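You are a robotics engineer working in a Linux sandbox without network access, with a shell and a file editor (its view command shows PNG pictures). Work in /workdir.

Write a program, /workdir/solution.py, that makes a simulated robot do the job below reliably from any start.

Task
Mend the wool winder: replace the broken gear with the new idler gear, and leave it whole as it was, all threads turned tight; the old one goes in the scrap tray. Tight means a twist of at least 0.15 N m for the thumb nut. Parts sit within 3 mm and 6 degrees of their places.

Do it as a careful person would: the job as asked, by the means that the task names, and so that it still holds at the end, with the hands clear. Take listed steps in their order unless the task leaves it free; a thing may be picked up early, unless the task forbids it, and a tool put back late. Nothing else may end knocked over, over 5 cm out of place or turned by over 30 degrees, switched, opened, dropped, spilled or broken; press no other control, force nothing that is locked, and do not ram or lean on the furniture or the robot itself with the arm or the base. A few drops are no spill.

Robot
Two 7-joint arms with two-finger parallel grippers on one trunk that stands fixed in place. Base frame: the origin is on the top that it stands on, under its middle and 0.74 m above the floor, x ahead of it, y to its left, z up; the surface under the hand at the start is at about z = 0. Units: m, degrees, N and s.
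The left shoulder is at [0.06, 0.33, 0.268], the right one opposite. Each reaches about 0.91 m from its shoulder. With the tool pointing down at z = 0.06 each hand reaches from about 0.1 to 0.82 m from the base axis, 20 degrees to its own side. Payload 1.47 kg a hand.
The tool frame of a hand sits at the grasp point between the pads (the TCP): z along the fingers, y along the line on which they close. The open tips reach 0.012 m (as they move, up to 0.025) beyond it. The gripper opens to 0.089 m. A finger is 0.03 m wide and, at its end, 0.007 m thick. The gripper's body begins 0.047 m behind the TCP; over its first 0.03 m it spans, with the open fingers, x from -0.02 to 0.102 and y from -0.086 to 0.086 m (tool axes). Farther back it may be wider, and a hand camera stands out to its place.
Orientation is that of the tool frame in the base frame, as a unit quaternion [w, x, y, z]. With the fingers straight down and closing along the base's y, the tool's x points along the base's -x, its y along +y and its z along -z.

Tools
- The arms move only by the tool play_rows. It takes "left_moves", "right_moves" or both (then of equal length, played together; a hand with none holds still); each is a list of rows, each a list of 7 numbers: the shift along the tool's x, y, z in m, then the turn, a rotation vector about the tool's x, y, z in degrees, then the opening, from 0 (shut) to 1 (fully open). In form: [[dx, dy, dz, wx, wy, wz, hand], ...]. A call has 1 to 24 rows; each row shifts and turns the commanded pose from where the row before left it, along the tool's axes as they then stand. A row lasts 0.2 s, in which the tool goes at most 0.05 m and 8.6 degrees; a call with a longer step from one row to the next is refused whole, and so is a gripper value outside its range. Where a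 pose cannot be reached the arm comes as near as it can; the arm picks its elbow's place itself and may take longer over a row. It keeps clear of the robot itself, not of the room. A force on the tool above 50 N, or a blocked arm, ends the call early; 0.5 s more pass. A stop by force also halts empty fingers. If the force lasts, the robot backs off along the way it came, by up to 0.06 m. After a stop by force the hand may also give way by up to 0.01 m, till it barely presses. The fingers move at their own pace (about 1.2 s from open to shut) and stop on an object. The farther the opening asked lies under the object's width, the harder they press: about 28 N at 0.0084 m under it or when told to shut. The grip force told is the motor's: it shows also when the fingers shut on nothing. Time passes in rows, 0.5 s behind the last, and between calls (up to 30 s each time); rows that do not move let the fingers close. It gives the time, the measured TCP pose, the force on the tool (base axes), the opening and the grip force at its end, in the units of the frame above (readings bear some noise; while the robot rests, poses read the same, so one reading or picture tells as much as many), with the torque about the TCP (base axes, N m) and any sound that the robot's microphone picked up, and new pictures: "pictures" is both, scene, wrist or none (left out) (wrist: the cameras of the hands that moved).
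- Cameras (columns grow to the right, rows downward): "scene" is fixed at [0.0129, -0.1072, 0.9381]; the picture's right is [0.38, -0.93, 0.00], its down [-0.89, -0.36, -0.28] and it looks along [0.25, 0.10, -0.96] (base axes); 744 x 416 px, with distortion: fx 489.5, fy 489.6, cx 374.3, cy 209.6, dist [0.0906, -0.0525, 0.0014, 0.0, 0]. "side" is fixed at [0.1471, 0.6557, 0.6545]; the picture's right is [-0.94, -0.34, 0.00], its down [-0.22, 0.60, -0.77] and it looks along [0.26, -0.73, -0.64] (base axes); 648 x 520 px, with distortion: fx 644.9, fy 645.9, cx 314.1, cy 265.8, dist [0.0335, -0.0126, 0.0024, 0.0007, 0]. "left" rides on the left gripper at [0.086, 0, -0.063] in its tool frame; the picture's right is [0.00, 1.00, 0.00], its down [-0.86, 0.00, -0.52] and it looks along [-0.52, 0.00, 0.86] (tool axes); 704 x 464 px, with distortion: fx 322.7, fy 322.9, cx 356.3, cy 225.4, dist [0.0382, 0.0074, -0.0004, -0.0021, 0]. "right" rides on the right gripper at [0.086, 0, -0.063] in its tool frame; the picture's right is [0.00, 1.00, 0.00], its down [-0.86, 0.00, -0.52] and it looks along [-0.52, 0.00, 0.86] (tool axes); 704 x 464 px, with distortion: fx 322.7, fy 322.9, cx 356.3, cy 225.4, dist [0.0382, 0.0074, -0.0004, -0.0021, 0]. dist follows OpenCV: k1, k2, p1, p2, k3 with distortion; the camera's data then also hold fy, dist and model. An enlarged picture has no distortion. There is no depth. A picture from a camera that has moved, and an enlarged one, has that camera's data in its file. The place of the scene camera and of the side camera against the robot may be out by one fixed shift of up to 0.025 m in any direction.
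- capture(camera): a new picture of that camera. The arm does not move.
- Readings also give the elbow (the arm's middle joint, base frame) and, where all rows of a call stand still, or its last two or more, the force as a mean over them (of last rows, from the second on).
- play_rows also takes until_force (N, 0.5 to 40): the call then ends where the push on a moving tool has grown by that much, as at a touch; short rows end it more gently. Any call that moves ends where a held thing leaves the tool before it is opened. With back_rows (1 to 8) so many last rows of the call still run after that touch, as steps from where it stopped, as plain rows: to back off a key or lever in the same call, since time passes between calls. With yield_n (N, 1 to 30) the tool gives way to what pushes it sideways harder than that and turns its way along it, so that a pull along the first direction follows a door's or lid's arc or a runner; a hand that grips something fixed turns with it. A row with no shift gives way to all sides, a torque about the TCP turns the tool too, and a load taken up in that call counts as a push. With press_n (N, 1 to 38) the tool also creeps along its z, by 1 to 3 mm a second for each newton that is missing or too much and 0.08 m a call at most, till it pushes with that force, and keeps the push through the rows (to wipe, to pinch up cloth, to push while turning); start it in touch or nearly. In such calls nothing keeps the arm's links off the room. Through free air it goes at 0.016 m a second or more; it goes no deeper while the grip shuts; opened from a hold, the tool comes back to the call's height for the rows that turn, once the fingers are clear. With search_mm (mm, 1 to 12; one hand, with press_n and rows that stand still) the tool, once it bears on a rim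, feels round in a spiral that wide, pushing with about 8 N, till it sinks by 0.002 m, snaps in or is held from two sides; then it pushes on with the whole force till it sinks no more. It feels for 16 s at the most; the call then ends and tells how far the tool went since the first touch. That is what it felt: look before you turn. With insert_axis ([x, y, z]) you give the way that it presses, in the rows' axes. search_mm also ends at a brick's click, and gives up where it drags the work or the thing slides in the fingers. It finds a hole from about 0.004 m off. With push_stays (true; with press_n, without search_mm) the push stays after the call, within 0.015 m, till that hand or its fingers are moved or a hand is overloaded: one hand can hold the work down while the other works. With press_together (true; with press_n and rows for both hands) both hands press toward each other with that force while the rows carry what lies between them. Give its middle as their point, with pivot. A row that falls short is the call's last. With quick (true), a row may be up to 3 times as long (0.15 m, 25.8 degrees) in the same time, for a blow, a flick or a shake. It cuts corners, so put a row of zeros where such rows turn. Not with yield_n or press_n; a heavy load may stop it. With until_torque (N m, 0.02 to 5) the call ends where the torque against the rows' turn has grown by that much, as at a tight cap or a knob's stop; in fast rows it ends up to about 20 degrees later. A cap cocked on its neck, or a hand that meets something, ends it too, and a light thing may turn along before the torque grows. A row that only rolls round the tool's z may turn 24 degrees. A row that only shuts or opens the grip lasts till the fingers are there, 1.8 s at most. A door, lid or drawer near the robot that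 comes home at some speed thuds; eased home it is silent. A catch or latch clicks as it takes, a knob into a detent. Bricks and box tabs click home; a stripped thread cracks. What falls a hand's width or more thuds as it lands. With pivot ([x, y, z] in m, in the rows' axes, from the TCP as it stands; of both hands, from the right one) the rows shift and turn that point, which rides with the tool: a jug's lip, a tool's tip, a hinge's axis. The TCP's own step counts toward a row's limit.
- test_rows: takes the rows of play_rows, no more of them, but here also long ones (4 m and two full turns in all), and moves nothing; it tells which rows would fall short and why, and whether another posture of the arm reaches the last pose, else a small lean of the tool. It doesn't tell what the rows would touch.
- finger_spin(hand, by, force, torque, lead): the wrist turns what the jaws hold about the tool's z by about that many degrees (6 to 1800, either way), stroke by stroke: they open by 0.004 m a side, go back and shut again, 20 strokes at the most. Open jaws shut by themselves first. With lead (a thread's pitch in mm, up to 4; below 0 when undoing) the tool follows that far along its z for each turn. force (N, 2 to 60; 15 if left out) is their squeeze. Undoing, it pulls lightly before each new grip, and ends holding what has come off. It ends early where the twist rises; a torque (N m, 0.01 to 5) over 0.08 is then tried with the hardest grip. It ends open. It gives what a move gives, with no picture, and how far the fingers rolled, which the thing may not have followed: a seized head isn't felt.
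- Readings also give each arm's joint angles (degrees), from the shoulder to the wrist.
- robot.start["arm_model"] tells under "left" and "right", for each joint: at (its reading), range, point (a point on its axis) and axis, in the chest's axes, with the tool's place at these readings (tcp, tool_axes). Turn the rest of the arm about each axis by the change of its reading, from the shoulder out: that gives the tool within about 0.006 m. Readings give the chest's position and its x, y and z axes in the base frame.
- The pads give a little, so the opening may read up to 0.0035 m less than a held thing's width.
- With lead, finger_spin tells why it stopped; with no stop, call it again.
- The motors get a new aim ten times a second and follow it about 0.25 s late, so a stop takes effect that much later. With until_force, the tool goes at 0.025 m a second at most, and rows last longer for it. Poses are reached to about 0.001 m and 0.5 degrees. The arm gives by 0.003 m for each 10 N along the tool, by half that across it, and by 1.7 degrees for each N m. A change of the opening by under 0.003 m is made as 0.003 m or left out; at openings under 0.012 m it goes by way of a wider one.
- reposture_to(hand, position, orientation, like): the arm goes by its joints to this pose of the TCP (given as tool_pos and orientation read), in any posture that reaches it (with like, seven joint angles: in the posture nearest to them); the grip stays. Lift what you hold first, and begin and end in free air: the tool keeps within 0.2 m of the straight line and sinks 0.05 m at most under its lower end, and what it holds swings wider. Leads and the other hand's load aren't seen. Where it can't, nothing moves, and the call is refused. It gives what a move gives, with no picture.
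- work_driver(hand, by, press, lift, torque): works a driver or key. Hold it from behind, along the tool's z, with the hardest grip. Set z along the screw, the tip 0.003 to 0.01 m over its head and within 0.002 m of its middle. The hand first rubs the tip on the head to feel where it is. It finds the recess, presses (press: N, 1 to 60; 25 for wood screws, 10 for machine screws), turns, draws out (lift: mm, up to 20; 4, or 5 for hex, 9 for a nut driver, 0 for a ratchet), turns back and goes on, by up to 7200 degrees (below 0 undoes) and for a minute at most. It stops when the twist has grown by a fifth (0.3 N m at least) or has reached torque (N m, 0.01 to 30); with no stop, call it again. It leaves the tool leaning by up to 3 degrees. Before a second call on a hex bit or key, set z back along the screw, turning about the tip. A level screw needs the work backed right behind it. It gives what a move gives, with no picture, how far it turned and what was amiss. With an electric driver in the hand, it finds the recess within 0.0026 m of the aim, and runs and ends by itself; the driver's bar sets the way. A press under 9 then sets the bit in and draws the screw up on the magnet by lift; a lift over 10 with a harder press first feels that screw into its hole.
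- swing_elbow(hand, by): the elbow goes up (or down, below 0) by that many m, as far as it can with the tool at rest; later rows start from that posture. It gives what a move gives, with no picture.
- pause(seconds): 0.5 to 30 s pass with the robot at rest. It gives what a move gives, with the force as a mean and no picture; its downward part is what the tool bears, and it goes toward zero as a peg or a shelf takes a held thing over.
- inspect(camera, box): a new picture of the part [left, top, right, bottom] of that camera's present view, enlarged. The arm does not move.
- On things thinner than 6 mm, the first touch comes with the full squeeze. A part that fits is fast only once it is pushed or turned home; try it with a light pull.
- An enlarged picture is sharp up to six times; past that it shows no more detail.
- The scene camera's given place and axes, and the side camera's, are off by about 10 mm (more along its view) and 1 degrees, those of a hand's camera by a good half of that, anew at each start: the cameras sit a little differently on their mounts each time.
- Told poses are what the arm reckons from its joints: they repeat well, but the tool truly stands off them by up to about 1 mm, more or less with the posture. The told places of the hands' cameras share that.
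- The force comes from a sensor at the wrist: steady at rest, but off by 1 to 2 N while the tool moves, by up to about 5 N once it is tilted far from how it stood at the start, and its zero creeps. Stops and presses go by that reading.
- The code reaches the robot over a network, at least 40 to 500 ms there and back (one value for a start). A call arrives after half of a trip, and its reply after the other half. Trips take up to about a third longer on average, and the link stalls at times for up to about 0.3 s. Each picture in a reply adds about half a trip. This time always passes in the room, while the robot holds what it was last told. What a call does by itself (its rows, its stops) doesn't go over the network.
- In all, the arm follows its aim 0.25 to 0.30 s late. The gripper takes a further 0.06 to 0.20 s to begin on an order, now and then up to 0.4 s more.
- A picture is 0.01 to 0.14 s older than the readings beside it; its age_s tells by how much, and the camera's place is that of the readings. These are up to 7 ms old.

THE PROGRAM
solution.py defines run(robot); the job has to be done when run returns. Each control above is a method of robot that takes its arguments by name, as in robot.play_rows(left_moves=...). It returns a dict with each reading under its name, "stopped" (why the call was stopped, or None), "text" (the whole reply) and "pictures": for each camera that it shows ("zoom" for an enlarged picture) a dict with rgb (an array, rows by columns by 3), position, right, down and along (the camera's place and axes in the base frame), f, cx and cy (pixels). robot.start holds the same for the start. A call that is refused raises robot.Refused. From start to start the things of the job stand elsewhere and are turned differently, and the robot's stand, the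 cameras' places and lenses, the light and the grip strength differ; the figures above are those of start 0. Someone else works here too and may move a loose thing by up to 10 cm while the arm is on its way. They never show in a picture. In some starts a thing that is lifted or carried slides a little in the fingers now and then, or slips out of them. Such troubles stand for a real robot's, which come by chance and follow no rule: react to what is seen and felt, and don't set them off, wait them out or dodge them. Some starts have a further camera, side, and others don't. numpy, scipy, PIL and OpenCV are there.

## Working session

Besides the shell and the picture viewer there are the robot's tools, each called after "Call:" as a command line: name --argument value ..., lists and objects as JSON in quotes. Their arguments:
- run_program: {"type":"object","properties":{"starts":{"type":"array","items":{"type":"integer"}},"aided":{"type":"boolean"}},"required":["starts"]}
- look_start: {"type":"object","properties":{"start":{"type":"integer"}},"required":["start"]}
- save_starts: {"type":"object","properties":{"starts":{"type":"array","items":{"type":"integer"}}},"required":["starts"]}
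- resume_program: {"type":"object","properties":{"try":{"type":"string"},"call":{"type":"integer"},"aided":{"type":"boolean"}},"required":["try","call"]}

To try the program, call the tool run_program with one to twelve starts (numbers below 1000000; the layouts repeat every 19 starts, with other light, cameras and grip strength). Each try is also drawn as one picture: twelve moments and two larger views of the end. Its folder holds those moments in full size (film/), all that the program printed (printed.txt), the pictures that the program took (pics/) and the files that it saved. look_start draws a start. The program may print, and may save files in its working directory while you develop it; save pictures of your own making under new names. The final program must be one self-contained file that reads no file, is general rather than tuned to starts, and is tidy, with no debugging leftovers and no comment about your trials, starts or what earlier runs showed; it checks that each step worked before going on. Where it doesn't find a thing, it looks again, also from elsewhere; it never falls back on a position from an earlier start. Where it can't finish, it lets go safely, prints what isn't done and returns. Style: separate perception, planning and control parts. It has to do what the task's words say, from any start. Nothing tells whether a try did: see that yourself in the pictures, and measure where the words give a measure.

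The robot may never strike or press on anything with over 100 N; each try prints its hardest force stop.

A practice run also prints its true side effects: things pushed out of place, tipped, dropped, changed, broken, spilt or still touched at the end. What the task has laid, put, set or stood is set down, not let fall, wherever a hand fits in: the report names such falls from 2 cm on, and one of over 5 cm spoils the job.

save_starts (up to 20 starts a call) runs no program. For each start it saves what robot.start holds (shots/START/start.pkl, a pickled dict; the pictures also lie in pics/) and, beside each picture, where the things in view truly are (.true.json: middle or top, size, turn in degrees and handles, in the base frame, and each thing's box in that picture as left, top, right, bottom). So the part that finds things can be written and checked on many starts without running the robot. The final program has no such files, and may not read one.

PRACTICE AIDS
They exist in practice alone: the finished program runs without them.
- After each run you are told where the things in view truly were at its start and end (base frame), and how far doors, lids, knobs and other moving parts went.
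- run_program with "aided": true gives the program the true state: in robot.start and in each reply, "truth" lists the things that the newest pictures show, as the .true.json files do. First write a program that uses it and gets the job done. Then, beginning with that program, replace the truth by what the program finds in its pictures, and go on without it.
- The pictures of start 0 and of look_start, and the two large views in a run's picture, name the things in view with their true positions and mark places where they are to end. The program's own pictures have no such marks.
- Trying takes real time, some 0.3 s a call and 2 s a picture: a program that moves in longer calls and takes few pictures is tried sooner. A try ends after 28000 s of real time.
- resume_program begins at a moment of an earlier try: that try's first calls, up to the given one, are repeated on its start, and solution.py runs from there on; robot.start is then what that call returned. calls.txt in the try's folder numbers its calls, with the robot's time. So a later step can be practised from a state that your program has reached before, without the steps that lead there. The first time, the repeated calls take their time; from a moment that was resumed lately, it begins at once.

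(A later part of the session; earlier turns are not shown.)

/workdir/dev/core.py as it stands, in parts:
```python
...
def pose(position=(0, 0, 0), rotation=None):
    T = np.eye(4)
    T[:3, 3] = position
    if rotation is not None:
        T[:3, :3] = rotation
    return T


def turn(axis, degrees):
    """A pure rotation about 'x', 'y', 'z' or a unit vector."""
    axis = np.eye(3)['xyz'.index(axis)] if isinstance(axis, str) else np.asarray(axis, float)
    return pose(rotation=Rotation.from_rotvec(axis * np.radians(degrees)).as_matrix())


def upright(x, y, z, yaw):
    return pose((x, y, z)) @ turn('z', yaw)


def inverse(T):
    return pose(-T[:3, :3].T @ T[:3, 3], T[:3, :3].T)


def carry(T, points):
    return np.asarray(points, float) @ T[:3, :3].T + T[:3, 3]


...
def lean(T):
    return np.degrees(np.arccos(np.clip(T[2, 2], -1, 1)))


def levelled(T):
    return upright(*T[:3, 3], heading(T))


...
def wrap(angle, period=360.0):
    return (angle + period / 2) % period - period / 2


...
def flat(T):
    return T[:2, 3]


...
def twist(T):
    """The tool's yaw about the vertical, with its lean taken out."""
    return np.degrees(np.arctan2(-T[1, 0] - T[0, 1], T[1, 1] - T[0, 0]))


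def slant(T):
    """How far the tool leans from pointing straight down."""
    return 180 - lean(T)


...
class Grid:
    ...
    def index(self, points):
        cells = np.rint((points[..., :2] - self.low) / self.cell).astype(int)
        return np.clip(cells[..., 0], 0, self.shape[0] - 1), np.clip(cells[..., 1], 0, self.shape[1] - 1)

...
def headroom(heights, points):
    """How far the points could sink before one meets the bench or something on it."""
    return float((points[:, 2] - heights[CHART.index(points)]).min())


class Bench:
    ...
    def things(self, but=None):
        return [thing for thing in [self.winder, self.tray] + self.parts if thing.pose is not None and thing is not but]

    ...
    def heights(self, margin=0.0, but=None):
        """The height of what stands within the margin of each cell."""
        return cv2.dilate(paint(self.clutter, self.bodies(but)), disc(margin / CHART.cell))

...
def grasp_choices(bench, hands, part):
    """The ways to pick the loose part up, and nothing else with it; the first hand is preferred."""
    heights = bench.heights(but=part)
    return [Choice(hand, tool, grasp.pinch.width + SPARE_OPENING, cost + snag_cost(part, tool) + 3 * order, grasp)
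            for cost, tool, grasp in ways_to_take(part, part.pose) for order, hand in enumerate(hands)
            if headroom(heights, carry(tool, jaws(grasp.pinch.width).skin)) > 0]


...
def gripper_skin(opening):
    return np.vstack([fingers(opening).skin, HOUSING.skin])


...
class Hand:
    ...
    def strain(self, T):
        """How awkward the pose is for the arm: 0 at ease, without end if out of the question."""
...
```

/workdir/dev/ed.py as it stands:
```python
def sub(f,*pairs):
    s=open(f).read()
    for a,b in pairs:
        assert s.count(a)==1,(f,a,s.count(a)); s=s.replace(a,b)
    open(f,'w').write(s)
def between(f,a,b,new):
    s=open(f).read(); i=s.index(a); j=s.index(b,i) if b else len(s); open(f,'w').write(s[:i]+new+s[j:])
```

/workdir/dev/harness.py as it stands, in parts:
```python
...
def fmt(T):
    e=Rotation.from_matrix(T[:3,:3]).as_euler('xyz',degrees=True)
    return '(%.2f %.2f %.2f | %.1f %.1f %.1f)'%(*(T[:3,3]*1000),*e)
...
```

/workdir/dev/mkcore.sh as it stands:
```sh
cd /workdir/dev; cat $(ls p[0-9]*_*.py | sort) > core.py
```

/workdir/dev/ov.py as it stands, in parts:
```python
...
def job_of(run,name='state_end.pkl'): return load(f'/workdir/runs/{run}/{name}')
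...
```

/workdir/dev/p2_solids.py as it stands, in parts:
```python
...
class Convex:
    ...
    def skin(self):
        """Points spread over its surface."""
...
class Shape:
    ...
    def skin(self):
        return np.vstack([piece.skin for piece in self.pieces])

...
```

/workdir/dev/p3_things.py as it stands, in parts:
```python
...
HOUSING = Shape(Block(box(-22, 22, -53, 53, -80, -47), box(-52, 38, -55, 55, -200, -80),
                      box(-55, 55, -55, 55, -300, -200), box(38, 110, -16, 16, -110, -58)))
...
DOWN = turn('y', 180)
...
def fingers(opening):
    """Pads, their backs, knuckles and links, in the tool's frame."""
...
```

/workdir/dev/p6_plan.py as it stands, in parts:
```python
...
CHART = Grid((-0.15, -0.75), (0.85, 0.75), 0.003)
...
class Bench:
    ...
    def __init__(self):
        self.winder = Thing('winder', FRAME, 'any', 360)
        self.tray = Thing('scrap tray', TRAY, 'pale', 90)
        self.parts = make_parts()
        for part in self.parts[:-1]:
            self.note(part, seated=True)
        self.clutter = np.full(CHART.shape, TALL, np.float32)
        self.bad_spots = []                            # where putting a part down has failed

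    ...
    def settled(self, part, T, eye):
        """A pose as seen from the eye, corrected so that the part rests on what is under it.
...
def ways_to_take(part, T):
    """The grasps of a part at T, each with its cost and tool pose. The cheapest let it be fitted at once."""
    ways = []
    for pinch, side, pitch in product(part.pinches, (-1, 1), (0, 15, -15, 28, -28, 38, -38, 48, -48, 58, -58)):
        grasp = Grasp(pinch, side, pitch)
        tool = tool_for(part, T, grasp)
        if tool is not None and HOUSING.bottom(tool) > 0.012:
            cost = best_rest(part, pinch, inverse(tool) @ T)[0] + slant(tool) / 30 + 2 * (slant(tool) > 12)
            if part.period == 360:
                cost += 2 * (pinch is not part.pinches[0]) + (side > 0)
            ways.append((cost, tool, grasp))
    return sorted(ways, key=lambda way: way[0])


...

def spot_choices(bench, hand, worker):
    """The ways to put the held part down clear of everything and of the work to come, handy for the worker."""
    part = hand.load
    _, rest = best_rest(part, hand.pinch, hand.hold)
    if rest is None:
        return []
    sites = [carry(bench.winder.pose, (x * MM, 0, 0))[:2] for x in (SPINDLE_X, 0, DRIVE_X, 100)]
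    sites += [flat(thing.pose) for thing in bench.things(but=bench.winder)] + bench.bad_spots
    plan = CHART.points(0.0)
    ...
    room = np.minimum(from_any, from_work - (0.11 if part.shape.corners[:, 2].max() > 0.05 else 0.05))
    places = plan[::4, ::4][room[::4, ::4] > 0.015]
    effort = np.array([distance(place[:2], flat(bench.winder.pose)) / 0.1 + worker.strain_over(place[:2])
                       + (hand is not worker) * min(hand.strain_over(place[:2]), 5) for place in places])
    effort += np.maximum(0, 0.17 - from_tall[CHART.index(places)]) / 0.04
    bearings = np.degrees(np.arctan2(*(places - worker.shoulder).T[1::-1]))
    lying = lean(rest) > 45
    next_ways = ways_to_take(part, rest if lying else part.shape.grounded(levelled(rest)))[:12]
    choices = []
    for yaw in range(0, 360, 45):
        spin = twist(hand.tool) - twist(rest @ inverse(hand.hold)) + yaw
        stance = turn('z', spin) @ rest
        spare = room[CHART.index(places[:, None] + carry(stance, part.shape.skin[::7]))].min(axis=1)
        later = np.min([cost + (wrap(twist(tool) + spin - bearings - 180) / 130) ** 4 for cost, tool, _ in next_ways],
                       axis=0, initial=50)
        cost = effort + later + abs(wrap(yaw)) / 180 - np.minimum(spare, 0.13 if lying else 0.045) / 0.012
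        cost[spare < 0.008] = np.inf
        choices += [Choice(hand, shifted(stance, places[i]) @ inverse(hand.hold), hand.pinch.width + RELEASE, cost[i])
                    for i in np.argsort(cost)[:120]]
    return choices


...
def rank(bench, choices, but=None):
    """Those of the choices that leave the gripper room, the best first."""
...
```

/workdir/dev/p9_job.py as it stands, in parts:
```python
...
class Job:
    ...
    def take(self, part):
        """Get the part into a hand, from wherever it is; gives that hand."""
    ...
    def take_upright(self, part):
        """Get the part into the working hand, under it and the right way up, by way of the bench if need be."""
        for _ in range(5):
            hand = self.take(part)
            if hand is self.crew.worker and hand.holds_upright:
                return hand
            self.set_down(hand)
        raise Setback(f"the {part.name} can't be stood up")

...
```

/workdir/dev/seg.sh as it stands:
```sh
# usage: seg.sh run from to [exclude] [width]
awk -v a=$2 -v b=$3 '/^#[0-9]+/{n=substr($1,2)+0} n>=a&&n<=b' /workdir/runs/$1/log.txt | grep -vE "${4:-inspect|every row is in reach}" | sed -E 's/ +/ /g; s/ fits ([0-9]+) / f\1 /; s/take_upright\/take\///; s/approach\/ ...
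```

```bash
cd /workdir; cat dev/harness.py; cat dev/ov.py; ls runs/066_start1021 | head -40
```

```text
"""dev only: logging wrapper"""
import sys,time,json,pickle,traceback,os,warnings; warnings.simplefilter("ignore",DeprecationWarning)
sys.path.insert(0,'/workdir/dev')
import numpy as np, core
from core import *
np.set_printoptions(suppress=True,precision=2,linewidth=200)
LOG=None
def log(*a):
    LOG.write(' '.join(str(x) for x in a)+'\n'); LOG.flush()
def fmt(T):
    e=Rotation.from_matrix(T[:3,:3]).as_euler('xyz',degrees=True)
    return '(%.2f %.2f %.2f | %.1f %.1f %.1f)'%(*(T[:3,3]*1000),*e)
class Proxy:
    def __init__(s,robot,n=0):
        s._r=robot; s.start=robot.start; s.Refused=robot.Refused; s.n=n; s.truth={}; s.job=None; s.handled=set(); s.p=0
    def __getattr__(s,name):
        if name.startswith('__'): raise AttributeError(name)
        f=getattr(s._r,name)
        def call(**kw):
            s.n+=1
            if s.job and s.n-getattr(s,'step_at',s.n)>170: raise RuntimeError('too many calls in one step')
            fr=sys._getframe(1); names=[]
            while fr and len(names)<9:
                n=fr.f_code.co_name
                if n not in('ask','act','play','attempt','run','main','<module>','w'): names.append(n)
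                if n=='attempt': break
                fr=fr.f_back
            where='/'.join(names[::-1])
            try:
                key=[k for k in kw if k.endswith('_moves')]
                hand=s.job and key and [h for h in s.job.crew.hands if h.side==key[0][:-6]][0]
                if name=='play_rows' and s.p and hand.load and 'travel' in names and s.left>0 and s.rng.random()<s.p:
                    rows=kw[key[0]]; k=int(s.rng.integers(0,len(rows))); s.left-=1
                    op=min(1,(hand.width+0.012)/FULL_OPENING)
                    more=(rows[k:]+[[0]*7]*3)[:3]
                    f(**{key[0]:(rows[:k]+[r[:6]+[op] for r in more])[-24:] if k<=21 else rows[:21]+[r[:6]+[op] for r in rows[21:24]]})
                    f(**{key[0]:[[0]*6+[op]]*2}); r=f(**{key[0]:[[0]*6+[rows[0][6]]]}); s.n+=2
                    log('    STRESS DROP',hand.load.name,'row',k,'of',len(rows))
                else: r=f(**kw)
            except s.Refused as e:
                log('#%d'%s.n,where,name,'REFUSED',e); raise
            for t in r.get('truth',[]) or []:
                o=s.truth.get(t['name'])
                if o and not (s.job and any(k.load and NAMES.get(k.load.name,k.load.name)==t['name'] for k in s.job.crew.hands)) and 'centre' in t and 'centre' in o and t['name'] not in('padded arm',) and np.linalg.norm(np.subtract(o['centre'],t['centre']))>0.006 and t['name'] not in s.handled: log('    MOVED',t['name'],o['centre'],o.get('yaw'),'->',t['centre'],t.get('yaw'),t.get('tilt'))
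                s.truth[t['name']]=t; s.handled.discard(t['name'])
            if s.job:
                for k in s.job.crew.hands:
                    if k.load: s.handled.add(NAMES.get(k.load.name,k.load.name))
            if name in('capture','inspect'): log('#%d'%s.n,where,name,kw.get('camera'),kw.get('box','')); s.fresh={t['name'] for t in r.get('truth',[]) or []}; return r
            if name=='test_rows': log('#%d'%s.n,where,name,r['text'][:200].replace('\n',' ')); return r
            h='left' if 'left_moves' in kw or kw.get('hand')=='left' else 'right'
            w,x,y,z=r[h+'_orientation']; T=pose(r[h+'_tool_pos'],Rotation.from_quat([x,y,z,w]).as_matrix())@DOWN
            ex=[l[:260] for l in r['text'].split('\n') if not l.startswith(('t:','left_','right_','chest','left joints','right joints'))]
            ex=[l if 'changed by as much' not in l else 'TOUCH' for l in ex]
            z0=np.zeros(6)
            if s.job: z0=[k for k in s.job.crew.hands if k.side==h][0].zero
            j=r[h+'_joint angles']
            log('#%d'%s.n,'%.0fs'%r['t'],where,h[0],fmt(T),'F',np.round(r[h+'_ft_force']-z0[:3],1),'Tz %.3f'%(r[h+'_torque'][2]-z0[5]),'w %.1f/%.0f'%(r[h+'_grip_width']*1000,r[h+'_finger_force']),'j3 %.0f j7 %.0f'%(j[2],j[6]),*ex)
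            return r
        return call
NAMES={'cone':'winding cone','new gear':'idler gear','winder':'broken gear'}
def install(P):
    fs=core.fit_shape; rec=core.recognise; cand=core.Search.candidates; rk=core.rank
    def fit_shape(views,shape,guess,*a,**k):
        f=fs(views,shape,guess,*a,**k); P.fits.append(f)
        if sys._getframe(1).f_code.co_name not in('recognise','polish','<genexpr>'): log('    fit winder',fmt(f.pose),'score %.2f n %d'%(f.score,f.count),'mount',k['mount'].step*[1000,1000,1000,1,1,1] if k.get('mount') else '')
        return f
    def recognise(view,thing,guesses,*a,**k):
        P.fits=[]; t0=time.process_time(); T=rec(view,thing,guesses,*a,**k)
        if not P.fits: log('    rec',thing.name,'no guesses'); return T
        f=max(P.fits,key=lambda f:f.score)
        t=P.truth.get(NAMES.get(thing.name,thing.name)); tr=''
        if t: tr='mid %s TRUE %s yaw %s tilt %s'%(carry(f.pose,thing.shape.middle)*1000,np.array(t['centre'])*1000,t.get('yaw'),t.get('tilt'))
        log('    rec',thing.name,'OK' if T is not None else 'NO',fmt(f.pose),'d',difference(guesses[0],f.pose)*[1000,1000,1000,1,1,1],'score %.2f n %d tint %.2f'%(f.score,f.count,tint_share(view,thing,f.pose)),'fits %d %.1fs'%(len(P.fits),time.process_time()-t0),tr)
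        return T
    def candidates(self,*a,**k):
        t=time.process_time(); c=cand(self,*a,**k); log('    cand',self.thing.name,[(*np.round(T[:2,3]*1000).astype(int).tolist(),round(heading(T))) for T in c],'%.1fs'%(time.process_time()-t)); return c
    def rank(bench,choices,but=None):
        t=time.process_time(); r=rk(bench,choices,but)
        log('    rank %d of %d'%(len(r),len(choices)),*[('%s %s pen %.1f str %.1f'%(c.hand.side[0],fmt(c.pose@DOWN),c.penalty,c.hand.strain(c.pose)),(c.detail.side,c.detail.pitch) if isinstance(c.detail,Grasp) else '') for c in r[:1]],'%.1fs'%(time.process_time()-t)); return r
    core.fit_shape=fit_shape; core.recognise=recognise; core.Search.candidates=candidates; core.rank=rank; P.fits=[]
def lost(name,place,call):
    def hook(job,P):
        p=[p for p in job.bench.parts if p.name==name][0]; p.pose=None; p.last_seen=np.array(place); P.n=call
        for h in job.crew.hands: h.opening=h.width
    return hook
def dump(job,name):
    link=job.crew.link; r=link.robot; link.robot=None; rep=link.reply; link.reply={k:v for k,v in rep.items() if k!='pictures'}
    pickle.dump(job,open(name,'wb')); link.robot=r; link.reply=rep
def load(name):
    job=pickle.load(open(name,'rb')); b=job.bench; f=Bench()
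    held={h.side:(h.load.pinches.index(h.pinch) if h.load else None) for h in job.crew.hands}
    for o,n in zip(b.parts+[b.tray,b.winder],f.parts+[f.tray,f.winder]):
        for k,v in n.__dict__.items():
            if k not in("pose","last_seen","seated") or k not in o.__dict__: setattr(o,k,v)
    for k,v in f.__dict__.items(): b.__dict__.setdefault(k,v)
    p=b.parts[0]; T,ls=p.pose,p.last_seen; b.note(p,p.seated); p.pose,p.last_seen=T,ls
    return job
def chart(job,name):
    h=job.bench.heights(); im=cv2.applyColorMap(np.clip(np.sqrt(h/0.3)*255,0,255).astype(np.uint8),cv2.COLORMAP_JET); im[h==0]=255
    cv2.imwrite(name,im[::-1,::-1])
def main(robot,resume=None,stop=None,hook=None,p=0,most=4,seed=0):
    global LOG
    LOG=open('log.txt','w'); first=0
    P=Proxy(robot); install(P)
    if resume:
        job=load(resume); first=job.step_no; P.n=job.call_no; job.crew.link.robot=P
        if 'right_tool_pos' in robot.start: job.crew.link.reply=robot.start
    else: job=Job(P)
    P.job=job; P.p=p; P.left=most; P.rng=np.random.default_rng(int(np.asarray(robot.start["pictures"]["scene"]["rgb"] if "scene" in robot.start.get("pictures",{}) else 0).sum())+seed)
    def say(*a):
        log('PRINT',*a); print('#%d'%P.n,*a); job.call_no=P.n; dump(job,'setback%03d.pkl'%P.n)
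        if 'slipped' in a[0] or 'show' in a[0] or 'moved' in a[0]:
            P.capture(camera='scene'); P.capture(camera='right')
            log('    TRUTH',[(t['name'],t['centre'],t.get('yaw'),t.get('tilt')) for t in P.truth.values() if t['name'] in ('winding cone','crank','thumb nut','bridge plate','broken gear','idler gear','scrap tray')])
    core.print=say
    steps=job.steps(); t0=time.time()
    own=hook(job,P) if hook else None
    if resume and 'setback' in resume: job.back_off(False)
    if own: steps=own; first=0
    for i,(name,step) in enumerate(steps):
        if i<first: continue
        if i==stop: break
        P.step_at=P.n; job.step_no=i; job.call_no=P.n; dump(job,'state%02d.pkl'%i); log('=== step',i,name,'call',P.n,'real %.0f cpu %.0f'%(time.time()-t0,time.process_time()))
        try:
            if not job.attempt(step): print('GAVE UP at',name); job.give_up(); break
        except Exception: print(traceback.format_exc()[-200:]); log(traceback.format_exc()); break
        finally: chart(job,'chart%02d.png'%i)
        if 'truth' in robot.start: P.capture(camera='scene')
    else: print('DONE',P.n,'calls')
    job.step_no=i; job.call_no=P.n; dump(job,'state_end.pkl')
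import sys,pickle; sys.path.insert(0,'/workdir/dev')
from tools import *; from core import *; import core
from harness import fmt,load
np.set_printoptions(suppress=True,precision=2,linewidth=200)
def job_of(run,name='state_end.pkl'): return load(f'/workdir/runs/{run}/{name}')
def view_of(run,n,job,side=0,width=None):
    f=glob.glob(f'/workdir/runs/{run}/pics/{n:03d}_*.png')[0]; h=job.crew.hands[side]
    v=View(loadpic(f),h.mount); v.tool=v.told@inverse(h.camera)
    if width is not None: v.blockers=[(fingers(width).pieces,v.tool,0.002)]
    return v
def wire(im,v,pieces,T,scale=1,col=(255,255,0)):
    for p in pieces:
        px=(v.project(carry(T,p.corners))+.5)*scale-.5
        cv2.polylines(im,[cv2.convexHull(np.int32(px*16))],True,col,1,cv2.LINE_AA,4)
import re
def picmap(run):
    calls=[int(l.split()[0]) for l in open(f'/workdir/runs/{run}/calls.txt') if l.split() and l.split()[0].isdigit() and l.split()[-1] in('inspect','capture')]
    pics=sorted(int(f.split('/')[-1].split('_')[0]) for f in glob.glob(f'/workdir/runs/{run}/pics/*.png')); pics=[p for p in pics if p]
    return dict(zip(calls[-len(pics):],pics))
def call_view(run,call,job,side=0,width=None): return view_of(run,picmap(run)[call],job,side,width)
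def nums(pat,l): return np.array(re.search(pat,l).group(1).replace('|',' ').split(),float)
def unfmt(l):
    v=nums(r'\(([^)]*\|[^)]*)\)',l); return pose(v[:3]/1000,Rotation.from_euler('xyz',v[3:],degrees=True).as_matrix())
calls.txt
chart00.png
chart01.png
chart02.png
chart03.png
chart04.png
chart05.png
chart06.png
film
film.png
log.txt
pics
printed.txt
setback223.pkl
setback296.pkl
solution.py
state00.pkl
state01.pkl
state02.pkl
state03.pkl
state04.pkl
state05.pkl
state06.pkl
state_end.pkl
```

```bash
cd /workdir; python3 - <<'E'
import sys; sys.path.insert(0,'dev')
from ov import *
import harness
job=job_of('066_start1021','state06.pkl')
b=job.bench
for t in b.things(): print(t.name,fmt(t.pose))
import cv2
im=cv2.imread('runs/066_start1021/chart05.png'); print(im.shape)
cv2.imwrite('dev/m.png',cv2.resize(im,None,fx=2,fy=2,interpolation=cv2.INTER_NEAREST))
E
ls runs/066_start1021/film | head -3
```

```text
winder (215.33 47.36 -0.00 | -0.0 -0.0 90.2)
scrap tray (226.44 -227.81 -0.00 | 0.0 0.0 15.3)
cone (318.12 -387.91 -0.00 | 0.0 0.0 45.0)
crank (340.94 -248.30 0.00 | 0.0 0.0 89.8)
thumb nut (296.28 -125.63 0.00 | 0.0 0.0 180.0)
bridge plate (123.84 -125.50 -0.10 | 0.0 0.0 0.3)
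broken gear (226.48 -227.49 4.00 | 0.0 0.0 -29.9)
new gear (125.38 26.89 0.00 | 0.0 0.0 10.4)
(335, 501, 3)
00_0s.png
01_27s.png
02_60s.png
```

View /workdir/dev/m.png

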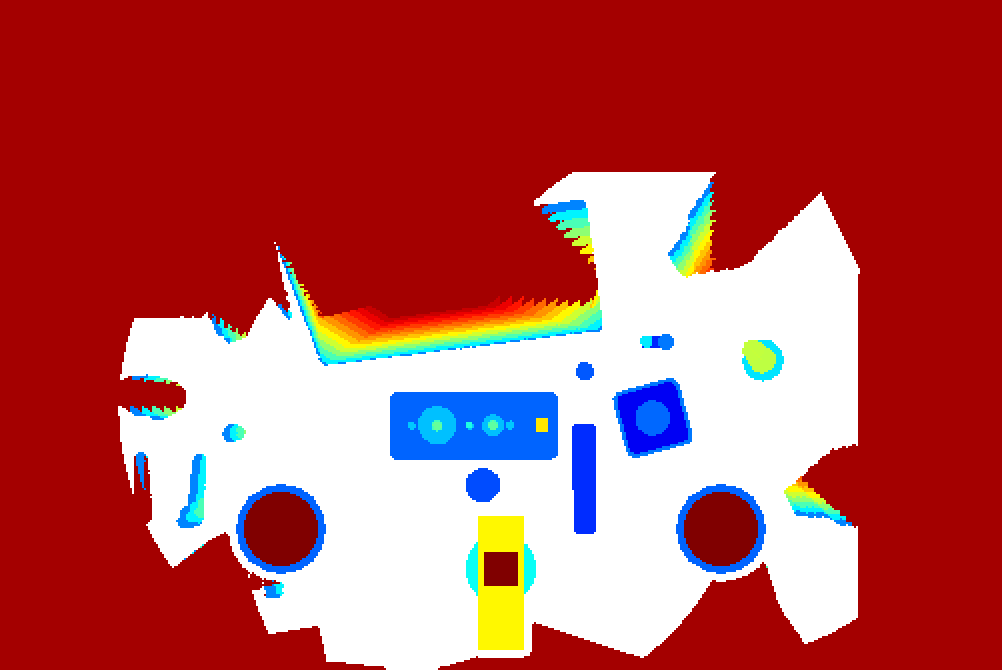

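```bash
cd /workdir; cat > dev/t34.py <<'E'
import sys; sys.path.insert(0,'/workdir/dev')
from ov import *
job=job_of('066_start1021','state06.pkl')
b=job.bench; g=b.parts[-1]; hands=job.crew.hands
def show(n=8):
    ch=grasp_choices(b,hands,g)
    charts=[(b.heights(m,g),c) for m,c in MARGIN_COSTS]
    out=[]
    for c in ch:
        pts=carry(c.pose,gripper_skin(round(c.opening,3)))
        mc=next((k for h,k in charts if headroom(h,pts)>0),np.inf)
        out.append((c.penalty+c.hand.strain(c.pose)+mc,c.hand.side,fmt(c.pose@DOWN),round(c.penalty,1),round(c.hand.strain(c.pose),1),mc,c.detail.pitch))
    out.sort(key=lambda o:o[0])
    for o in out[:n]: print(o)
    print('upright:')
    for o in [o for o in out if o[-1]==0 and o[1]=='right'][:8]: print(o)
show()
g.pose=upright(0.126,0.079,0,-34); show(4)
E
python3 dev/t34.py; sed -n 1,185p dev/p3_things.py | grep -n -A12 "def make_parts"
```

```text
(np.float64(5.013727776324076), 'right', '(121.15 25.31 27.77 | 0.0 -15.0 -159.6)', np.float64(3.0), np.float64(0.0), 2, -15)
(np.float64(6.90670178241437), 'right', '(126.18 26.23 29.24 | 0.0 28.0 -39.6)', np.float64(3.9), np.float64(0.0), 3, 28)
(np.float64(8.10883770021698), 'left', '(121.15 25.31 27.77 | 0.0 -15.0 -159.6)', np.float64(6.0), np.float64(0.1), 2, -15)
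(np.float64(10.61150221383335), 'left', '(126.18 26.23 29.24 | 0.0 28.0 -39.6)', np.float64(6.9), np.float64(0.7), 3, 28)
(np.float64(11.101405288062896), 'right', '(126.41 26.90 29.24 | 0.0 28.0 0.4)', np.float64(3.9), np.float64(0.2), 7, 28)
(np.float64(11.296311857167908), 'right', '(126.35 27.25 29.24 | 0.0 28.0 20.4)', np.float64(3.9), np.float64(0.4), 7, 28)
(np.float64(11.578516794866555), 'right', '(126.17 27.56 29.24 | 0.0 28.0 40.4)', np.float64(3.9), np.float64(0.7), 7, 28)
(np.float64(12.001035506533864), 'right', '(130.63 28.84 29.40 | -0.0 38.0 20.4)', np.float64(4.5), np.float64(0.5), 7, 38)
upright:
(np.float64(inf), 'right', '(125.38 26.89 25.41 | 0.0 -0.0 -179.6)', np.float64(0.0), np.float64(0.3), inf, 0)
(np.float64(inf), 'right', '(125.38 26.89 25.41 | 0.0 -0.0 0.4)', np.float64(0.0), np.float64(0.4), inf, 0)
(np.float64(inf), 'right', '(125.38 26.89 25.41 | 0.0 0.0 -159.6)', np.float64(0.0), np.float64(0.3), inf, 0)
(np.float64(inf), 'right', '(125.38 26.89 25.41 | -0.0 0.0 20.4)', np.float64(0.0), np.float64(0.6), inf, 0)
(np.float64(inf), 'right', '(125.38 26.89 25.41 | 0.0 -0.0 -139.6)', np.float64(0.0), np.float64(0.3), inf, 0)
(np.float64(inf), 'right', '(125.38 26.89 25.41 | -0.0 -0.0 40.4)', np.float64(0.0), np.float64(0.9), inf, 0)
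(np.float64(inf), 'right', '(125.38 26.89 25.41 | 0.0 0.0 -119.6)', np.float64(0.0), np.float64(0.3), inf, 0)
(np.float64(inf), 'right', '(125.38 26.89 25.41 | 0.0 0.0 60.4)', np.float64(0.0), inf, inf, 0)
(np.float64(3.15163161164066), 'right', '(121.49 79.32 27.77 | -0.0 15.0 -4.0)', np.float64(3.0), np.float64(0.2), 0, 15)
(np.float64(3.392088023509081), 'right', '(126.00 79.00 25.41 | 0.0 -0.0 -164.0)', np.float64(0.0), np.float64(1.4), 2, 0)
(np.float64(4.050466902861128), 'right', '(127.03 78.93 29.24 | 0.0 28.0 -4.0)', np.float64(3.9), np.float64(0.2), 0, 28)
(np.float64(4.345534128273066), 'right', '(126.00 79.00 25.41 | 0.0 0.0 -24.0)', np.float64(0.0), np.float64(2.3), 2, 0)
upright:
(np.float64(3.392088023509081), 'right', '(126.00 79.00 25.41 | 0.0 -0.0 -164.0)', np.float64(0.0), np.float64(1.4), 2, 0)
(np.float64(4.345534128273066), 'right', '(126.00 79.00 25.41 | 0.0 0.0 -24.0)', np.float64(0.0), np.float64(2.3), 2, 0)
(np.float64(4.490272012572361), 'right', '(126.00 79.00 25.41 | 0.0 -0.0 -4.0)', np.float64(0.0), np.float64(1.5), 3, 0)
(np.float64(4.5494365312909775), 'right', '(126.00 79.00 25.41 | 0.0 0.0 156.0)', np.float64(0.0), np.float64(1.5), 3, 0)
(np.float64(8.37129093745112), 'right', '(126.00 79.00 25.41 | 0.0 -0.0 -144.0)', np.float64(0.0), np.float64(1.4), 7, 0)
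(np.float64(inf), 'right', '(126.00 79.00 25.41 | 0.0 -0.0 136.0)', np.float64(0.0), np.float64(1.7), inf, 0)
(np.float64(inf), 'right', '(126.00 79.00 25.41 | 0.0 -0.0 -44.0)', np.float64(0.0), np.float64(4.0), inf, 0)
(np.float64(inf), 'right', '(126.00 79.00 25.41 | 0.0 -0.0 176.0)', np.float64(0.0), np.float64(1.4), inf, 0)
165:def make_parts():
166-    """The parts in the order in which they come off, then the new gear. Round bodies are held by their facets."""
167-    cone = all_round(CONE_AXIS @ at(z=31.9) @ turn('z', 7.5), 12, 35.3, 6, 0.122)
168-    crank = [Pinch(at(z=9) @ turn('z', 11.25), 21.7, 7), Pinch(at(13.5, 0, 16) @ turn('z', 90), 48.9, 6)]
169-    nut = all_round(at(z=8.75), 24, 23.6, 4.6)
170-    plate = [Pinch(at(x, 0, 4.4), 32, 2.2) for x in (12, -15, 39)]
171-    broken_gear = all_round(at(z=6), 9, 49.6, 3.5)
172-    new_gear = all_round(at(z=6) @ turn('z', -10), 9, 49, 3.5)
173-    return [Part('cone', CONE, 'red', 360, at(SPINDLE_X, 0, 56), cone, 6, 'click'),
174-            Part('crank', CRANK, 'red', 360, at(DRIVE_X, 0, 58), crank, 18, 'click', CRANK_ARM),
175-            Part('thumb nut', NUT, 'yellow', 0, at(z=40.6), nut, 24, 'thread'),
176-            Part('bridge plate', PLATE, 'pale', 360, at(z=32), plate, 6),
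177-            Part('broken gear', IDLER, 'yellow', 20, at(z=18), broken_gear, 15),
```

```bash
cd /workdir; python3 - <<'E'
import sys; sys.path.insert(0,'dev')
from ov import *
print(HOUSING.skin.shape, fingers(0.065).skin.shape, CHART.shape)
E
grep -n -B2 -A22 "^HOUSING\|^def fingers" dev/p3_things.py | head -70; grep -n -A14 "class Grid" dev/p*.py; grep -n -A12 "def index" dev/p2_solids.py dev/p1_geometry.py | head -30
```

```text
(2316, 3) (3496, 3) (np.int64(335), np.int64(501))
42-TRUNK = Shape(Lathe([(52, 0), (52, 45)]), Block(box(-120, 78, -34, 34, 0, 120), box(-25, 25, -25, 25, 0, 900)),
43-              *[Placed(Lathe([(66, 0), (66, 15), (55, 15), (55, 360)]), at(60, y)) for y in (-330, 330)])
44:HOUSING = Shape(Block(box(-22, 22, -53, 53, -80, -47), box(-52, 38, -55, 55, -200, -80),
45-                      box(-55, 55, -55, 55, -300, -200), box(38, 110, -16, 16, -110, -58)))
46-
47-FULL_OPENING = 0.0888
48-DOWN = turn('y', 180)
49-
50-
51-def fingertip(opening):
52-    """How far the fingers reach beyond the TCP."""
53-    return np.interp(opening, [0, 0.022, 0.032, 0.05, 0.07, FULL_OPENING],
54-                     [0.0242, 0.0249, 0.0248, 0.0228, 0.0183, 0.0123])
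55-
56-
57-@cache
58:def fingers(opening):
59-    """Pads, their backs, knuckles and links, in the tool's frame."""
60-    inner, tip = opening / 2 / MM, fingertip(opening) / MM
61-    one_side = [(16, 0, 7, tip - 42, tip), (8, 0, 15, tip - 42, tip - 9), (13, 0, 24, tip - 62, tip - 41),
62-                (7, 20, 38, tip - 80, tip - 51), (7, 30, 54 - inner / 4, tip - 100, tip - 63)]
63-    return Shape(Block(*[box(-half, half, *sorted((side * (inner + y0), side * (inner + y1))), z0, z1)
64-                         for half, y0, y1, z0, z1 in one_side for side in (1, -1)]))
65-
66-
67-@cache
68-def jaws(opening):
69-    """The pads and the space between them."""
70-    half, tip = opening / 2 / MM + 8, fingertip(opening) / MM
71-    return Shape(Block(box(-16, 16, -half, half, tip - 42, tip)))
72-
73-
74-def pointing_down(position, yaw, pitch=0.0):
75-    """A tool pose; at yaw 0 the camera is on the side of -x, and a pitch above 0 raises it."""
76-    return upright(*position, yaw) @ DOWN @ turn('y', pitch)
77-
78-
79-def twist(T):
80-    """The tool's yaw about the vertical, with its lean taken out."""
dev/p5_find.py:7:class Grid:
dev/p5_find.py-8-    """Square cells on a level plane; the first index runs along x."""
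dev/p5_find.py-9-
dev/p5_find.py-10-    def __init__(self, low, high, cell):
dev/p5_find.py-11-        self.low, self.cell = np.asarray(low, float), cell
dev/p5_find.py-12-        self.shape = tuple(np.ceil((np.asarray(high) - self.low) / cell).astype(int) + 1)
dev/p5_find.py-13-
dev/p5_find.py-14-    def points(self, z):
dev/p5_find.py-15-        i, j = np.indices(self.shape)
dev/p5_find.py-16-        return np.dstack([self.low[0] + i * self.cell, self.low[1] + j * self.cell, np.full(self.shape, z)])
dev/p5_find.py-17-
dev/p5_find.py-18-    def index(self, points):
dev/p5_find.py-19-        cells = np.rint((points[..., :2] - self.low) / self.cell).astype(int)
dev/p5_find.py-20-        return np.clip(cells[..., 0], 0, self.shape[0] - 1), np.clip(cells[..., 1], 0, self.shape[1] - 1)
dev/p5_find.py-21-
```

```bash
cd /workdir; python3 - <<'E'
import sys; sys.path.insert(0,'dev')
from ed import *
sub('/workdir/dev/p6_plan.py',
 ("+ slant(tool) / 30 + 2 * (slant(tool) > 12)","+ slant(tool) / 30 + 3.5 * (slant(tool) > 12)"),
 ('''def spot_choices(bench, hand, worker):''','''def cramped(heights, tool, places):
    """For each of the places, whether the gripper's body lacks room with the tool shifted there from the origin."""
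    points = places[:, None] + carry(tool, HOUSING.skin[::15])
    return (points[..., 2] < heights[CHART.index(points)]).any(axis=1)


def spot_choices(bench, hand, worker):'''),
 ('''    choices = []
    for yaw in range(0, 360, 45):
        spin''','''    heights, choices = bench.heights(margin=0.012), []
    for yaw in range(0, 360, 45):
        spin'''),
 ('''        later = np.min([cost + (wrap(twist(tool) + spin - bearings - 180) / 130) ** 4 for cost, tool, _ in next_ways],
                       axis=0, initial=50)''','''        later = np.min([cost + (wrap(twist(tool) + spin - bearings - 180) / 130) ** 4
                        + 6 * cramped(heights, turn('z', spin) @ tool, places) for cost, tool, _ in next_ways],
                       axis=0, initial=50)'''))
sub('/workdir/dev/p9_job.py',
 ('''        for _ in range(5):
            hand = self.take(part)
            if hand is self.crew.worker and hand.holds_upright:
                return hand
''','''        for moves in range(5):
            hand = self.take(part)
            if hand is self.crew.worker and hand.holds_upright:
                return hand
            if moves and lean(hand.tool @ hand.hold) < 12:
                self.bench.bad_spots.append(flat(hand.tool))
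'''))
sub('/workdir/dev/p6_plan.py',("# where putting a part down has failed","# where putting a part down has been of no use"))
E
sh dev/mkcore.sh; cd /workdir; cat > dev/t35.py <<'E'
import sys,time; sys.path.insert(0,'/workdir/dev')
from ov import *
job=job_of('066_start1021','setback223.pkl')
b=job.bench; g=b.parts[-1]; hands=job.crew.hands; h=hands[0]
c=rank(b,grasp_choices(b,hands,g),g)[0]; print(fmt(c.pose@DOWN))
h.load=g; h.pinch=c.detail.pinch; h.hold=inverse(c.pose)@g.pose; g.pose=None
q=Rotation.from_matrix(c.pose[:3,:3]).as_quat()
job.crew.link.reply['right_tool_pos']=c.pose[:3,3]; job.crew.link.reply['right_orientation']=[q[3],*q[:3]]
t=time.time(); ch=spot_choices(b,h,h); print(time.time()-t)
r=rank(b,ch)
for c in r[:4]: print(fmt(c.pose@DOWN),c.penalty)
g.pose=b.settled(g,levelled(r[0].pose@h.hold),np.array([0,0,1.]))
h.load=None
c=rank(b,grasp_choices(b,hands,g),g)[0]; print(c.hand.side,fmt(c.pose@DOWN))
E
python3 dev/t35.py
```

```text
(122.54 17.42 27.77 | 0.0 -15.0 -159.0)
0.914055347442627
(109.78 100.38 27.77 | 0.0 -15.0 -159.0) 4.223713944045979
(-22.22 -139.62 27.77 | 0.0 -15.0 -159.0) 3.0521483917579815
(121.78 100.38 27.77 | 0.0 -15.0 -159.0) 3.6936433015685557
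(-22.22 -151.62 27.77 | 0.0 -15.0 -159.0) 3.2485565030934707
right (109.78 100.38 27.77 | 0.0 -15.0 -159.0)
```

```bash
cd /workdir; grep -n "=== step" runs/066_start1027/log.txt | cut -c1-70; sh dev/seg.sh 066_start1027 195 215 "inspect|every row|raise_elbow|capture|cand" 220
```

```text
1:=== step 0 look over the bench call 0 real 0 cpu 0
58:=== step 1 take off the cone call 32 real 82 cpu 5
76:=== step 2 take off the crank call 46 real 126 cpu 7
93:=== step 3 take off the thumb nut call 59 real 168 cpu 8
162:=== step 4 take off the bridge plate call 124 real 453 cpu 10
179:=== step 5 put the broken gear in the scrap tray call 137 real 511
202:=== step 6 fit the new gear call 154 real 568 cpu 12
352:=== step 7 fit the bridge plate call 284 real 1138 cpu 15
380:=== step 8 fit the thumb nut call 305 real 1240 cpu 17
448:=== step 9 fit the crank call 366 real 1540 cpu 18
571:=== step 10 fit the cone call 453 real 1840 cpu 33
607:=== step 11 see that the broken gear is still in the tray call 482
616:=== step 12 take the hands away call 487 real 1935 cpu 35
#195 446s fit/ease_on/feel_down r (314.30 45.30 50.20 | 0.2 0.5 -109.0) F [ 0. -0.3 0.6] Tz -0.010 w 48.7/28 j3 36 j7 -2 TOUCH
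#196 463s fit/ease_on r (314.20 44.30 47.60 | 0.2 2.3 -108.6) F [-1.7 5.1 6.6] Tz 0.010 w 48.7/28 j3 36 j7 -3 the right tool went since the first touch: [0.0, -0.0016, -0.0024]
#197 464s fit/ease_on/feel_down r (314.10 44.30 47.60 | 0.2 2.4 -108.5) F [-0.1 0.9 1.1] Tz -0.010 w 48.7/28 j3 36 j7 -3 TOUCH
#198 466s fit/ease_on/feel_down r (314.30 44.40 47.60 | 0.2 2.3 -108.6) F [-0.3 -0.4 1.3] Tz 0.000 w 48.7/28 j3 36 j7 -3 TOUCH
#199 467s fit/ease_on/feel_down r (314.50 44.60 47.70 | 0.2 2.3 -108.6) F [-0.2 -0.2 0.7] Tz -0.010 w 48.7/28 j3 36 j7 -3 TOUCH
#200 468s fit/ease_on r (314.30 44.60 50.90 | 0.7 2.4 -92.5) F [0.1 0.3 0.8] Tz 0.000 w 48.7/28 j3 39 j7 -18
#201 471s fit/ease_on/feel_down r (314.40 45.00 40.20 | 0.8 2.3 -92.6) F [ 0. -0.3 0.8] Tz 0.000 w 48.7/28 j3 37 j7 -17 TOUCH
#202 473s fit/ease_on/feel_down r (314.40 45.00 40.20 | 0.8 2.3 -92.6) F [ 0. -0.6 1.1] Tz -0.010 w 48.7/28 j3 37 j7 -17 TOUCH
#203 474s fit/ease_on/feel_down r (314.40 45.00 40.20 | 0.8 2.3 -92.6) F [-0.1 -0.3 1.2] Tz -0.010 w 48.7/28 j3 37 j7 -17 TOUCH
#204 491s fit/ease_on r (314.60 44.80 39.80 | 0 1.8 -93.0) F [0.1 0.9 0.5] Tz 0.000 w 48.7/28 j3 37 j7 -17 the right tool went since the first touch: [0.0002, -0.0002, -0.0003] stopped in row 2 (right hand): it sank and 
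#205 492s fit/ease_on/feel_down r (314.70 44.80 39.80 | 0 1.8 -93.0) F [-0.1 0.5 0.5] Tz 0.000 w 48.7/28 j3 37 j7 -17 TOUCH
#206 493s fit/ease_on/feel_down r (314.70 44.80 39.80 | 0 1.8 -93.0) F [0. 0.3 0.4] Tz 0.000 w 48.7/28 j3 37 j7 -17 TOUCH
#207 495s fit/ease_on/feel_down r (314.70 44.80 39.80 | 0 1.8 -93.0) F [0.1 0.4 0.4] Tz 0.000 w 48.7/28 j3 37 j7 -17 TOUCH
PRINT Setback: the new gear stops 3 mm above its seat.
#208 497s back_off/lift r (315.00 44.90 79.50 | 0 1.8 -93.0) F [ 0. -0.2 -0.1] Tz -0.010 w 48.7/27 j3 42 j7 -22
 rec new gear OK (316.52 45.10 60.50 | 0.2 -1.6 97.1) d [ 0.03 0.04 0.28 0.35 0.06 -0.02] score 0.78 n 158 tint 0.75 f1 0.0s 
 rank 2 of 18 ('r (312.57 44.71 36.99 | 0.5 0.2 -79.9) pen 3.3 str 0.0', '') 0.0s
#211 500s fit/go r (313.10 45.20 95.20 | 0.4 0.3 -80.2) F [-0.1 -0.1 -0.1] Tz 0.000 w 48.7/28 j3 44 j7 -35
 rec new gear OK (314.22 45.15 76.51 | 0.2 -0.1 109.9) d [-0.52 -0.12 0.3 -0.01 0.09 -0. ] score 0.78 n 160 tint 0.74 f1 0.0s 
#214 502s fit/go r (313.90 44.80 92.10 | 0.7 0.1 -79.7) F [ 0.1 -0.4 0.2] Tz 0.000 w 48.7/28 j3 44 j7 -35
#215 505s fit/ease_on r (314.50 45.20 52.50 | 0.7 0.1 -79.6) F [ 0.1 0.4 -0.1] Tz -0.010 w 48.7/28 j3 40 j7 -29
```

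```bash
cd /workdir; sh dev/seg.sh 066_start1027 156 196 "inspect|every row|raise_elbow|capture|cand" 175 | cut -c1-175
```

```text
#156 344s fit/pick_up/go r (226.30 128.80 85.40 | -0.1 -0.2 172.9) F [-0.1 0. 0. ] Tz 0.010 w 65.5/0 j3 46 j7 92
 rec new gear OK (224.90 127.55 0.75 | 0.0 0.0 2.7) d [-0.28 -0.87 0.75 0.01 0.01 -0.13] score 0.87 n 164 tint 0.65 f1 0.0s 
#159 349s fit/pick_up/grasp/come_down/go r (224.00 128.00 24.90 | 0.5 0.1 172.9) F [0.1 0.3 0. ] Tz 0.010 w 65.5/0 j3 30 j7 94
 rec new gear OK (224.80 127.33 1.08 | 0.0 0.0 2.8) d [ 0.36 -0.28 1.08 0.02 0.03 0.02] score 0.91 n 164 tint 0.73 f1 0.0s 
#161 351s fit/pick_up/grasp/close_on/set_opening r (224.10 128.00 25.10 | 0.3 0.3 172.9) F [0.1 0.2 0.2] Tz 0.010 w 48.7/28 j3 30 j7 94
#162 353s fit/pick_up/grasp/lift r (224.10 127.30 39.80 | 0.3 0.3 172.9) F [ 0.2 0.1 -0.6] Tz 0.000 w 48.7/28 j3 32 j7 93
 rank 2 of 18 ('r (314.21 45.10 43.10 | 0.3 0.3 -99.6) pen 3.3 str 0.0', '') 0.0s
#164 357s fit/go r (314.20 44.80 101.20 | 0.3 0.5 -100.0) F [-0.2 0.3 -0.3] Tz 0.020 w 48.7/28 j3 44 j7 -16
 rec new gear OK (315.72 44.33 81.93 | 0.1 0.0 90.2) d [ 1.47 -0.26 5.83 -0.31 0.13 0.26] score 0.79 n 158 tint 0.79 f7 0.1s 
#167 360s fit/go r (314.20 45.00 91.20 | 0.3 0.5 -99.9) F [ 0. 0.4 -0.5] Tz 0.010 w 48.7/28 j3 43 j7 -15
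#168 362s fit/ease_on r (314.80 45.30 53.10 | 0.3 0.5 -99.9) F [0. 0.1 0.1] Tz 0.000 w 48.7/28 j3 39 j7 -10
#169 366s fit/ease_on/feel_down r (314.90 45.10 39.60 | 0.3 0.5 -100.0) F [-0.1 -0.3 0.7] Tz -0.010 w 48.7/27 j3 38 j7 -8 TOUCH
#170 367s fit/ease_on/feel_down r (314.90 45.10 39.60 | 0.2 0.4 -100.0) F [-0.4 -0.4 1. ] Tz 0.000 w 48.7/28 j3 38 j7 -8 TOUCH
#171 369s fit/ease_on/feel_down r (314.90 45.10 39.60 | 0.2 0.4 -100.0) F [-0.1 -0.3 1. ] Tz 0.000 w 48.7/28 j3 38 j7 -8 TOUCH
#172 386s fit/ease_on r (314.80 44.70 39.40 | 0.0 0.6 -98.9) F [-4.1 11.3 1.3] Tz -0.060 w 48.7/28 j3 38 j7 -10 the right tool went since the first touch: [-0.0001, -0.0006, 0
#173 387s fit/ease_on/feel_down r (314.80 44.70 39.50 | 0.0 0.6 -98.8) F [0. 1.3 0.4] Tz -0.010 w 48.7/28 j3 38 j7 -10 TOUCH
#174 389s fit/ease_on/feel_down r (314.80 44.80 39.50 | 0.0 0.6 -98.8) F [0.1 0.5 0.6] Tz -0.010 w 48.7/28 j3 38 j7 -10 TOUCH
#175 390s fit/ease_on/feel_down r (314.80 44.80 39.50 | 0.0 0.6 -98.8) F [0. 0.1 0.6] Tz -0.010 w 48.7/28 j3 38 j7 -10 TOUCH
#176 392s fit/ease_on r (314.50 45.00 50.90 | 0.1 0.7 -102.8) F [-0.2 -0.2 -0.3] Tz -0.010 w 48.7/28 j3 38 j7 -8
#177 395s fit/ease_on/feel_down r (314.70 44.90 39.40 | 0 0.7 -102.8) F [0. 0.1 0.7] Tz -0.010 w 48.7/28 j3 37 j7 -6 TOUCH
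#178 396s fit/ease_on/feel_down r (314.60 44.90 39.40 | 0 0.7 -102.8) F [-0.3 -0.1 1.1] Tz 0.010 w 48.7/28 j3 37 j7 -6 TOUCH
#179 397s fit/ease_on/feel_down r (314.60 44.90 39.40 | 0 0.7 -102.8) F [-0.4 -0.3 1.1] Tz 0.010 w 48.7/28 j3 37 j7 -6 TOUCH
#180 415s fit/ease_on r (314.40 44.80 39.40 | 0.2 0.6 -105.2) F [5.9 4.7 3.4] Tz 0.030 w 48.7/28 j3 36 j7 -4 the right tool went since the first touch: [-0.0002, -0.0001, 0.00
#181 416s fit/ease_on/feel_down r (314.40 44.90 39.40 | 0.1 0.5 -105.2) F [0.2 0.3 0.4] Tz 0.000 w 48.7/28 j3 36 j7 -4 TOUCH
#182 417s fit/ease_on/feel_down r (314.40 45.00 39.40 | 0.1 0.5 -105.2) F [ 0.2 -0.1 0.8] Tz 0.000 w 48.7/28 j3 36 j7 -4 TOUCH
#183 419s fit/ease_on/feel_down r (314.40 45.00 39.40 | 0.1 0.5 -105.2) F [ 0.2 -0.3 0.7] Tz 0.000 w 48.7/27 j3 36 j7 -4 TOUCH
#184 420s fit/ease_on r (314.50 44.60 50.90 | 0.2 0.6 -97.1) F [ 0. -0.2 0.1] Tz -0.020 w 48.7/28 j3 39 j7 -13
#185 423s fit/ease_on/feel_down r (314.30 45.10 39.40 | 0.2 0.6 -97.2) F [-0.1 -0.2 0.6] Tz -0.010 w 48.7/28 j3 37 j7 -12 TOUCH
#186 425s fit/ease_on/feel_down r (314.30 45.10 39.40 | 0.2 0.6 -97.1) F [-0.1 -0.4 0.9] Tz -0.010 w 48.7/28 j3 37 j7 -12 TOUCH
#187 426s fit/ease_on/feel_down r (314.30 45.20 39.40 | 0.2 0.6 -97.2) F [-0.2 -0.3 0.9] Tz 0.000 w 48.7/28 j3 37 j7 -12 TOUCH
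#188 436s fit/ease_on r (314.30 45.10 39.40 | 0.1 0.5 -97.2) F [ 0.3 -0.1 0.9] Tz -0.010 w 48.7/28 j3 37 j7 -11 the right tool went since the first touch: [-0.0001, -0.0001, 0
#189 437s fit/ease_on/feel_down r (314.30 45.10 39.40 | 0.1 0.5 -97.2) F [ 0.2 -0.2 1.1] Tz -0.010 w 48.7/28 j3 37 j7 -11 TOUCH
#190 439s fit/ease_on/feel_down r (314.30 45.10 39.40 | 0.1 0.5 -97.2) F [ 0.1 -0.3 0.8] Tz -0.010 w 48.7/28 j3 37 j7 -11 TOUCH
#191 440s fit/ease_on/feel_down r (314.30 45.20 39.40 | 0.1 0.5 -97.2) F [ 0.1 -0.2 0.7] Tz -0.010 w 48.7/28 j3 37 j7 -11 TOUCH
#192 441s fit/ease_on r (314.10 45.20 50.60 | 0.2 0.5 -109.0) F [-0.2 -0.3 0.1] Tz 0.000 w 48.7/28 j3 36 j7 -2
#193 443s fit/ease_on/feel_down r (314.20 45.50 50.30 | 0.2 0.5 -109.0) F [-0.1 -0.3 0.5] Tz 0.000 w 48.7/28 j3 36 j7 -2 TOUCH
#194 444s fit/ease_on/feel_down r (314.30 46.00 50.20 | 0.2 0.5 -109.0) F [ 0. -0.2 0.7] Tz -0.010 w 48.7/28 j3 36 j7 -2 TOUCH
#195 446s fit/ease_on/feel_down r (314.30 45.30 50.20 | 0.2 0.5 -109.0) F [ 0. -0.3 0.6] Tz -0.010 w 48.7/28 j3 36 j7 -2 TOUCH
#196 463s fit/ease_on r (314.20 44.30 47.60 | 0.2 2.3 -108.6) F [-1.7 5.1 6.6] Tz 0.010 w 48.7/28 j3 36 j7 -3 the right tool went since the first touch: [0.0, -0.0016, -0.0024
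```

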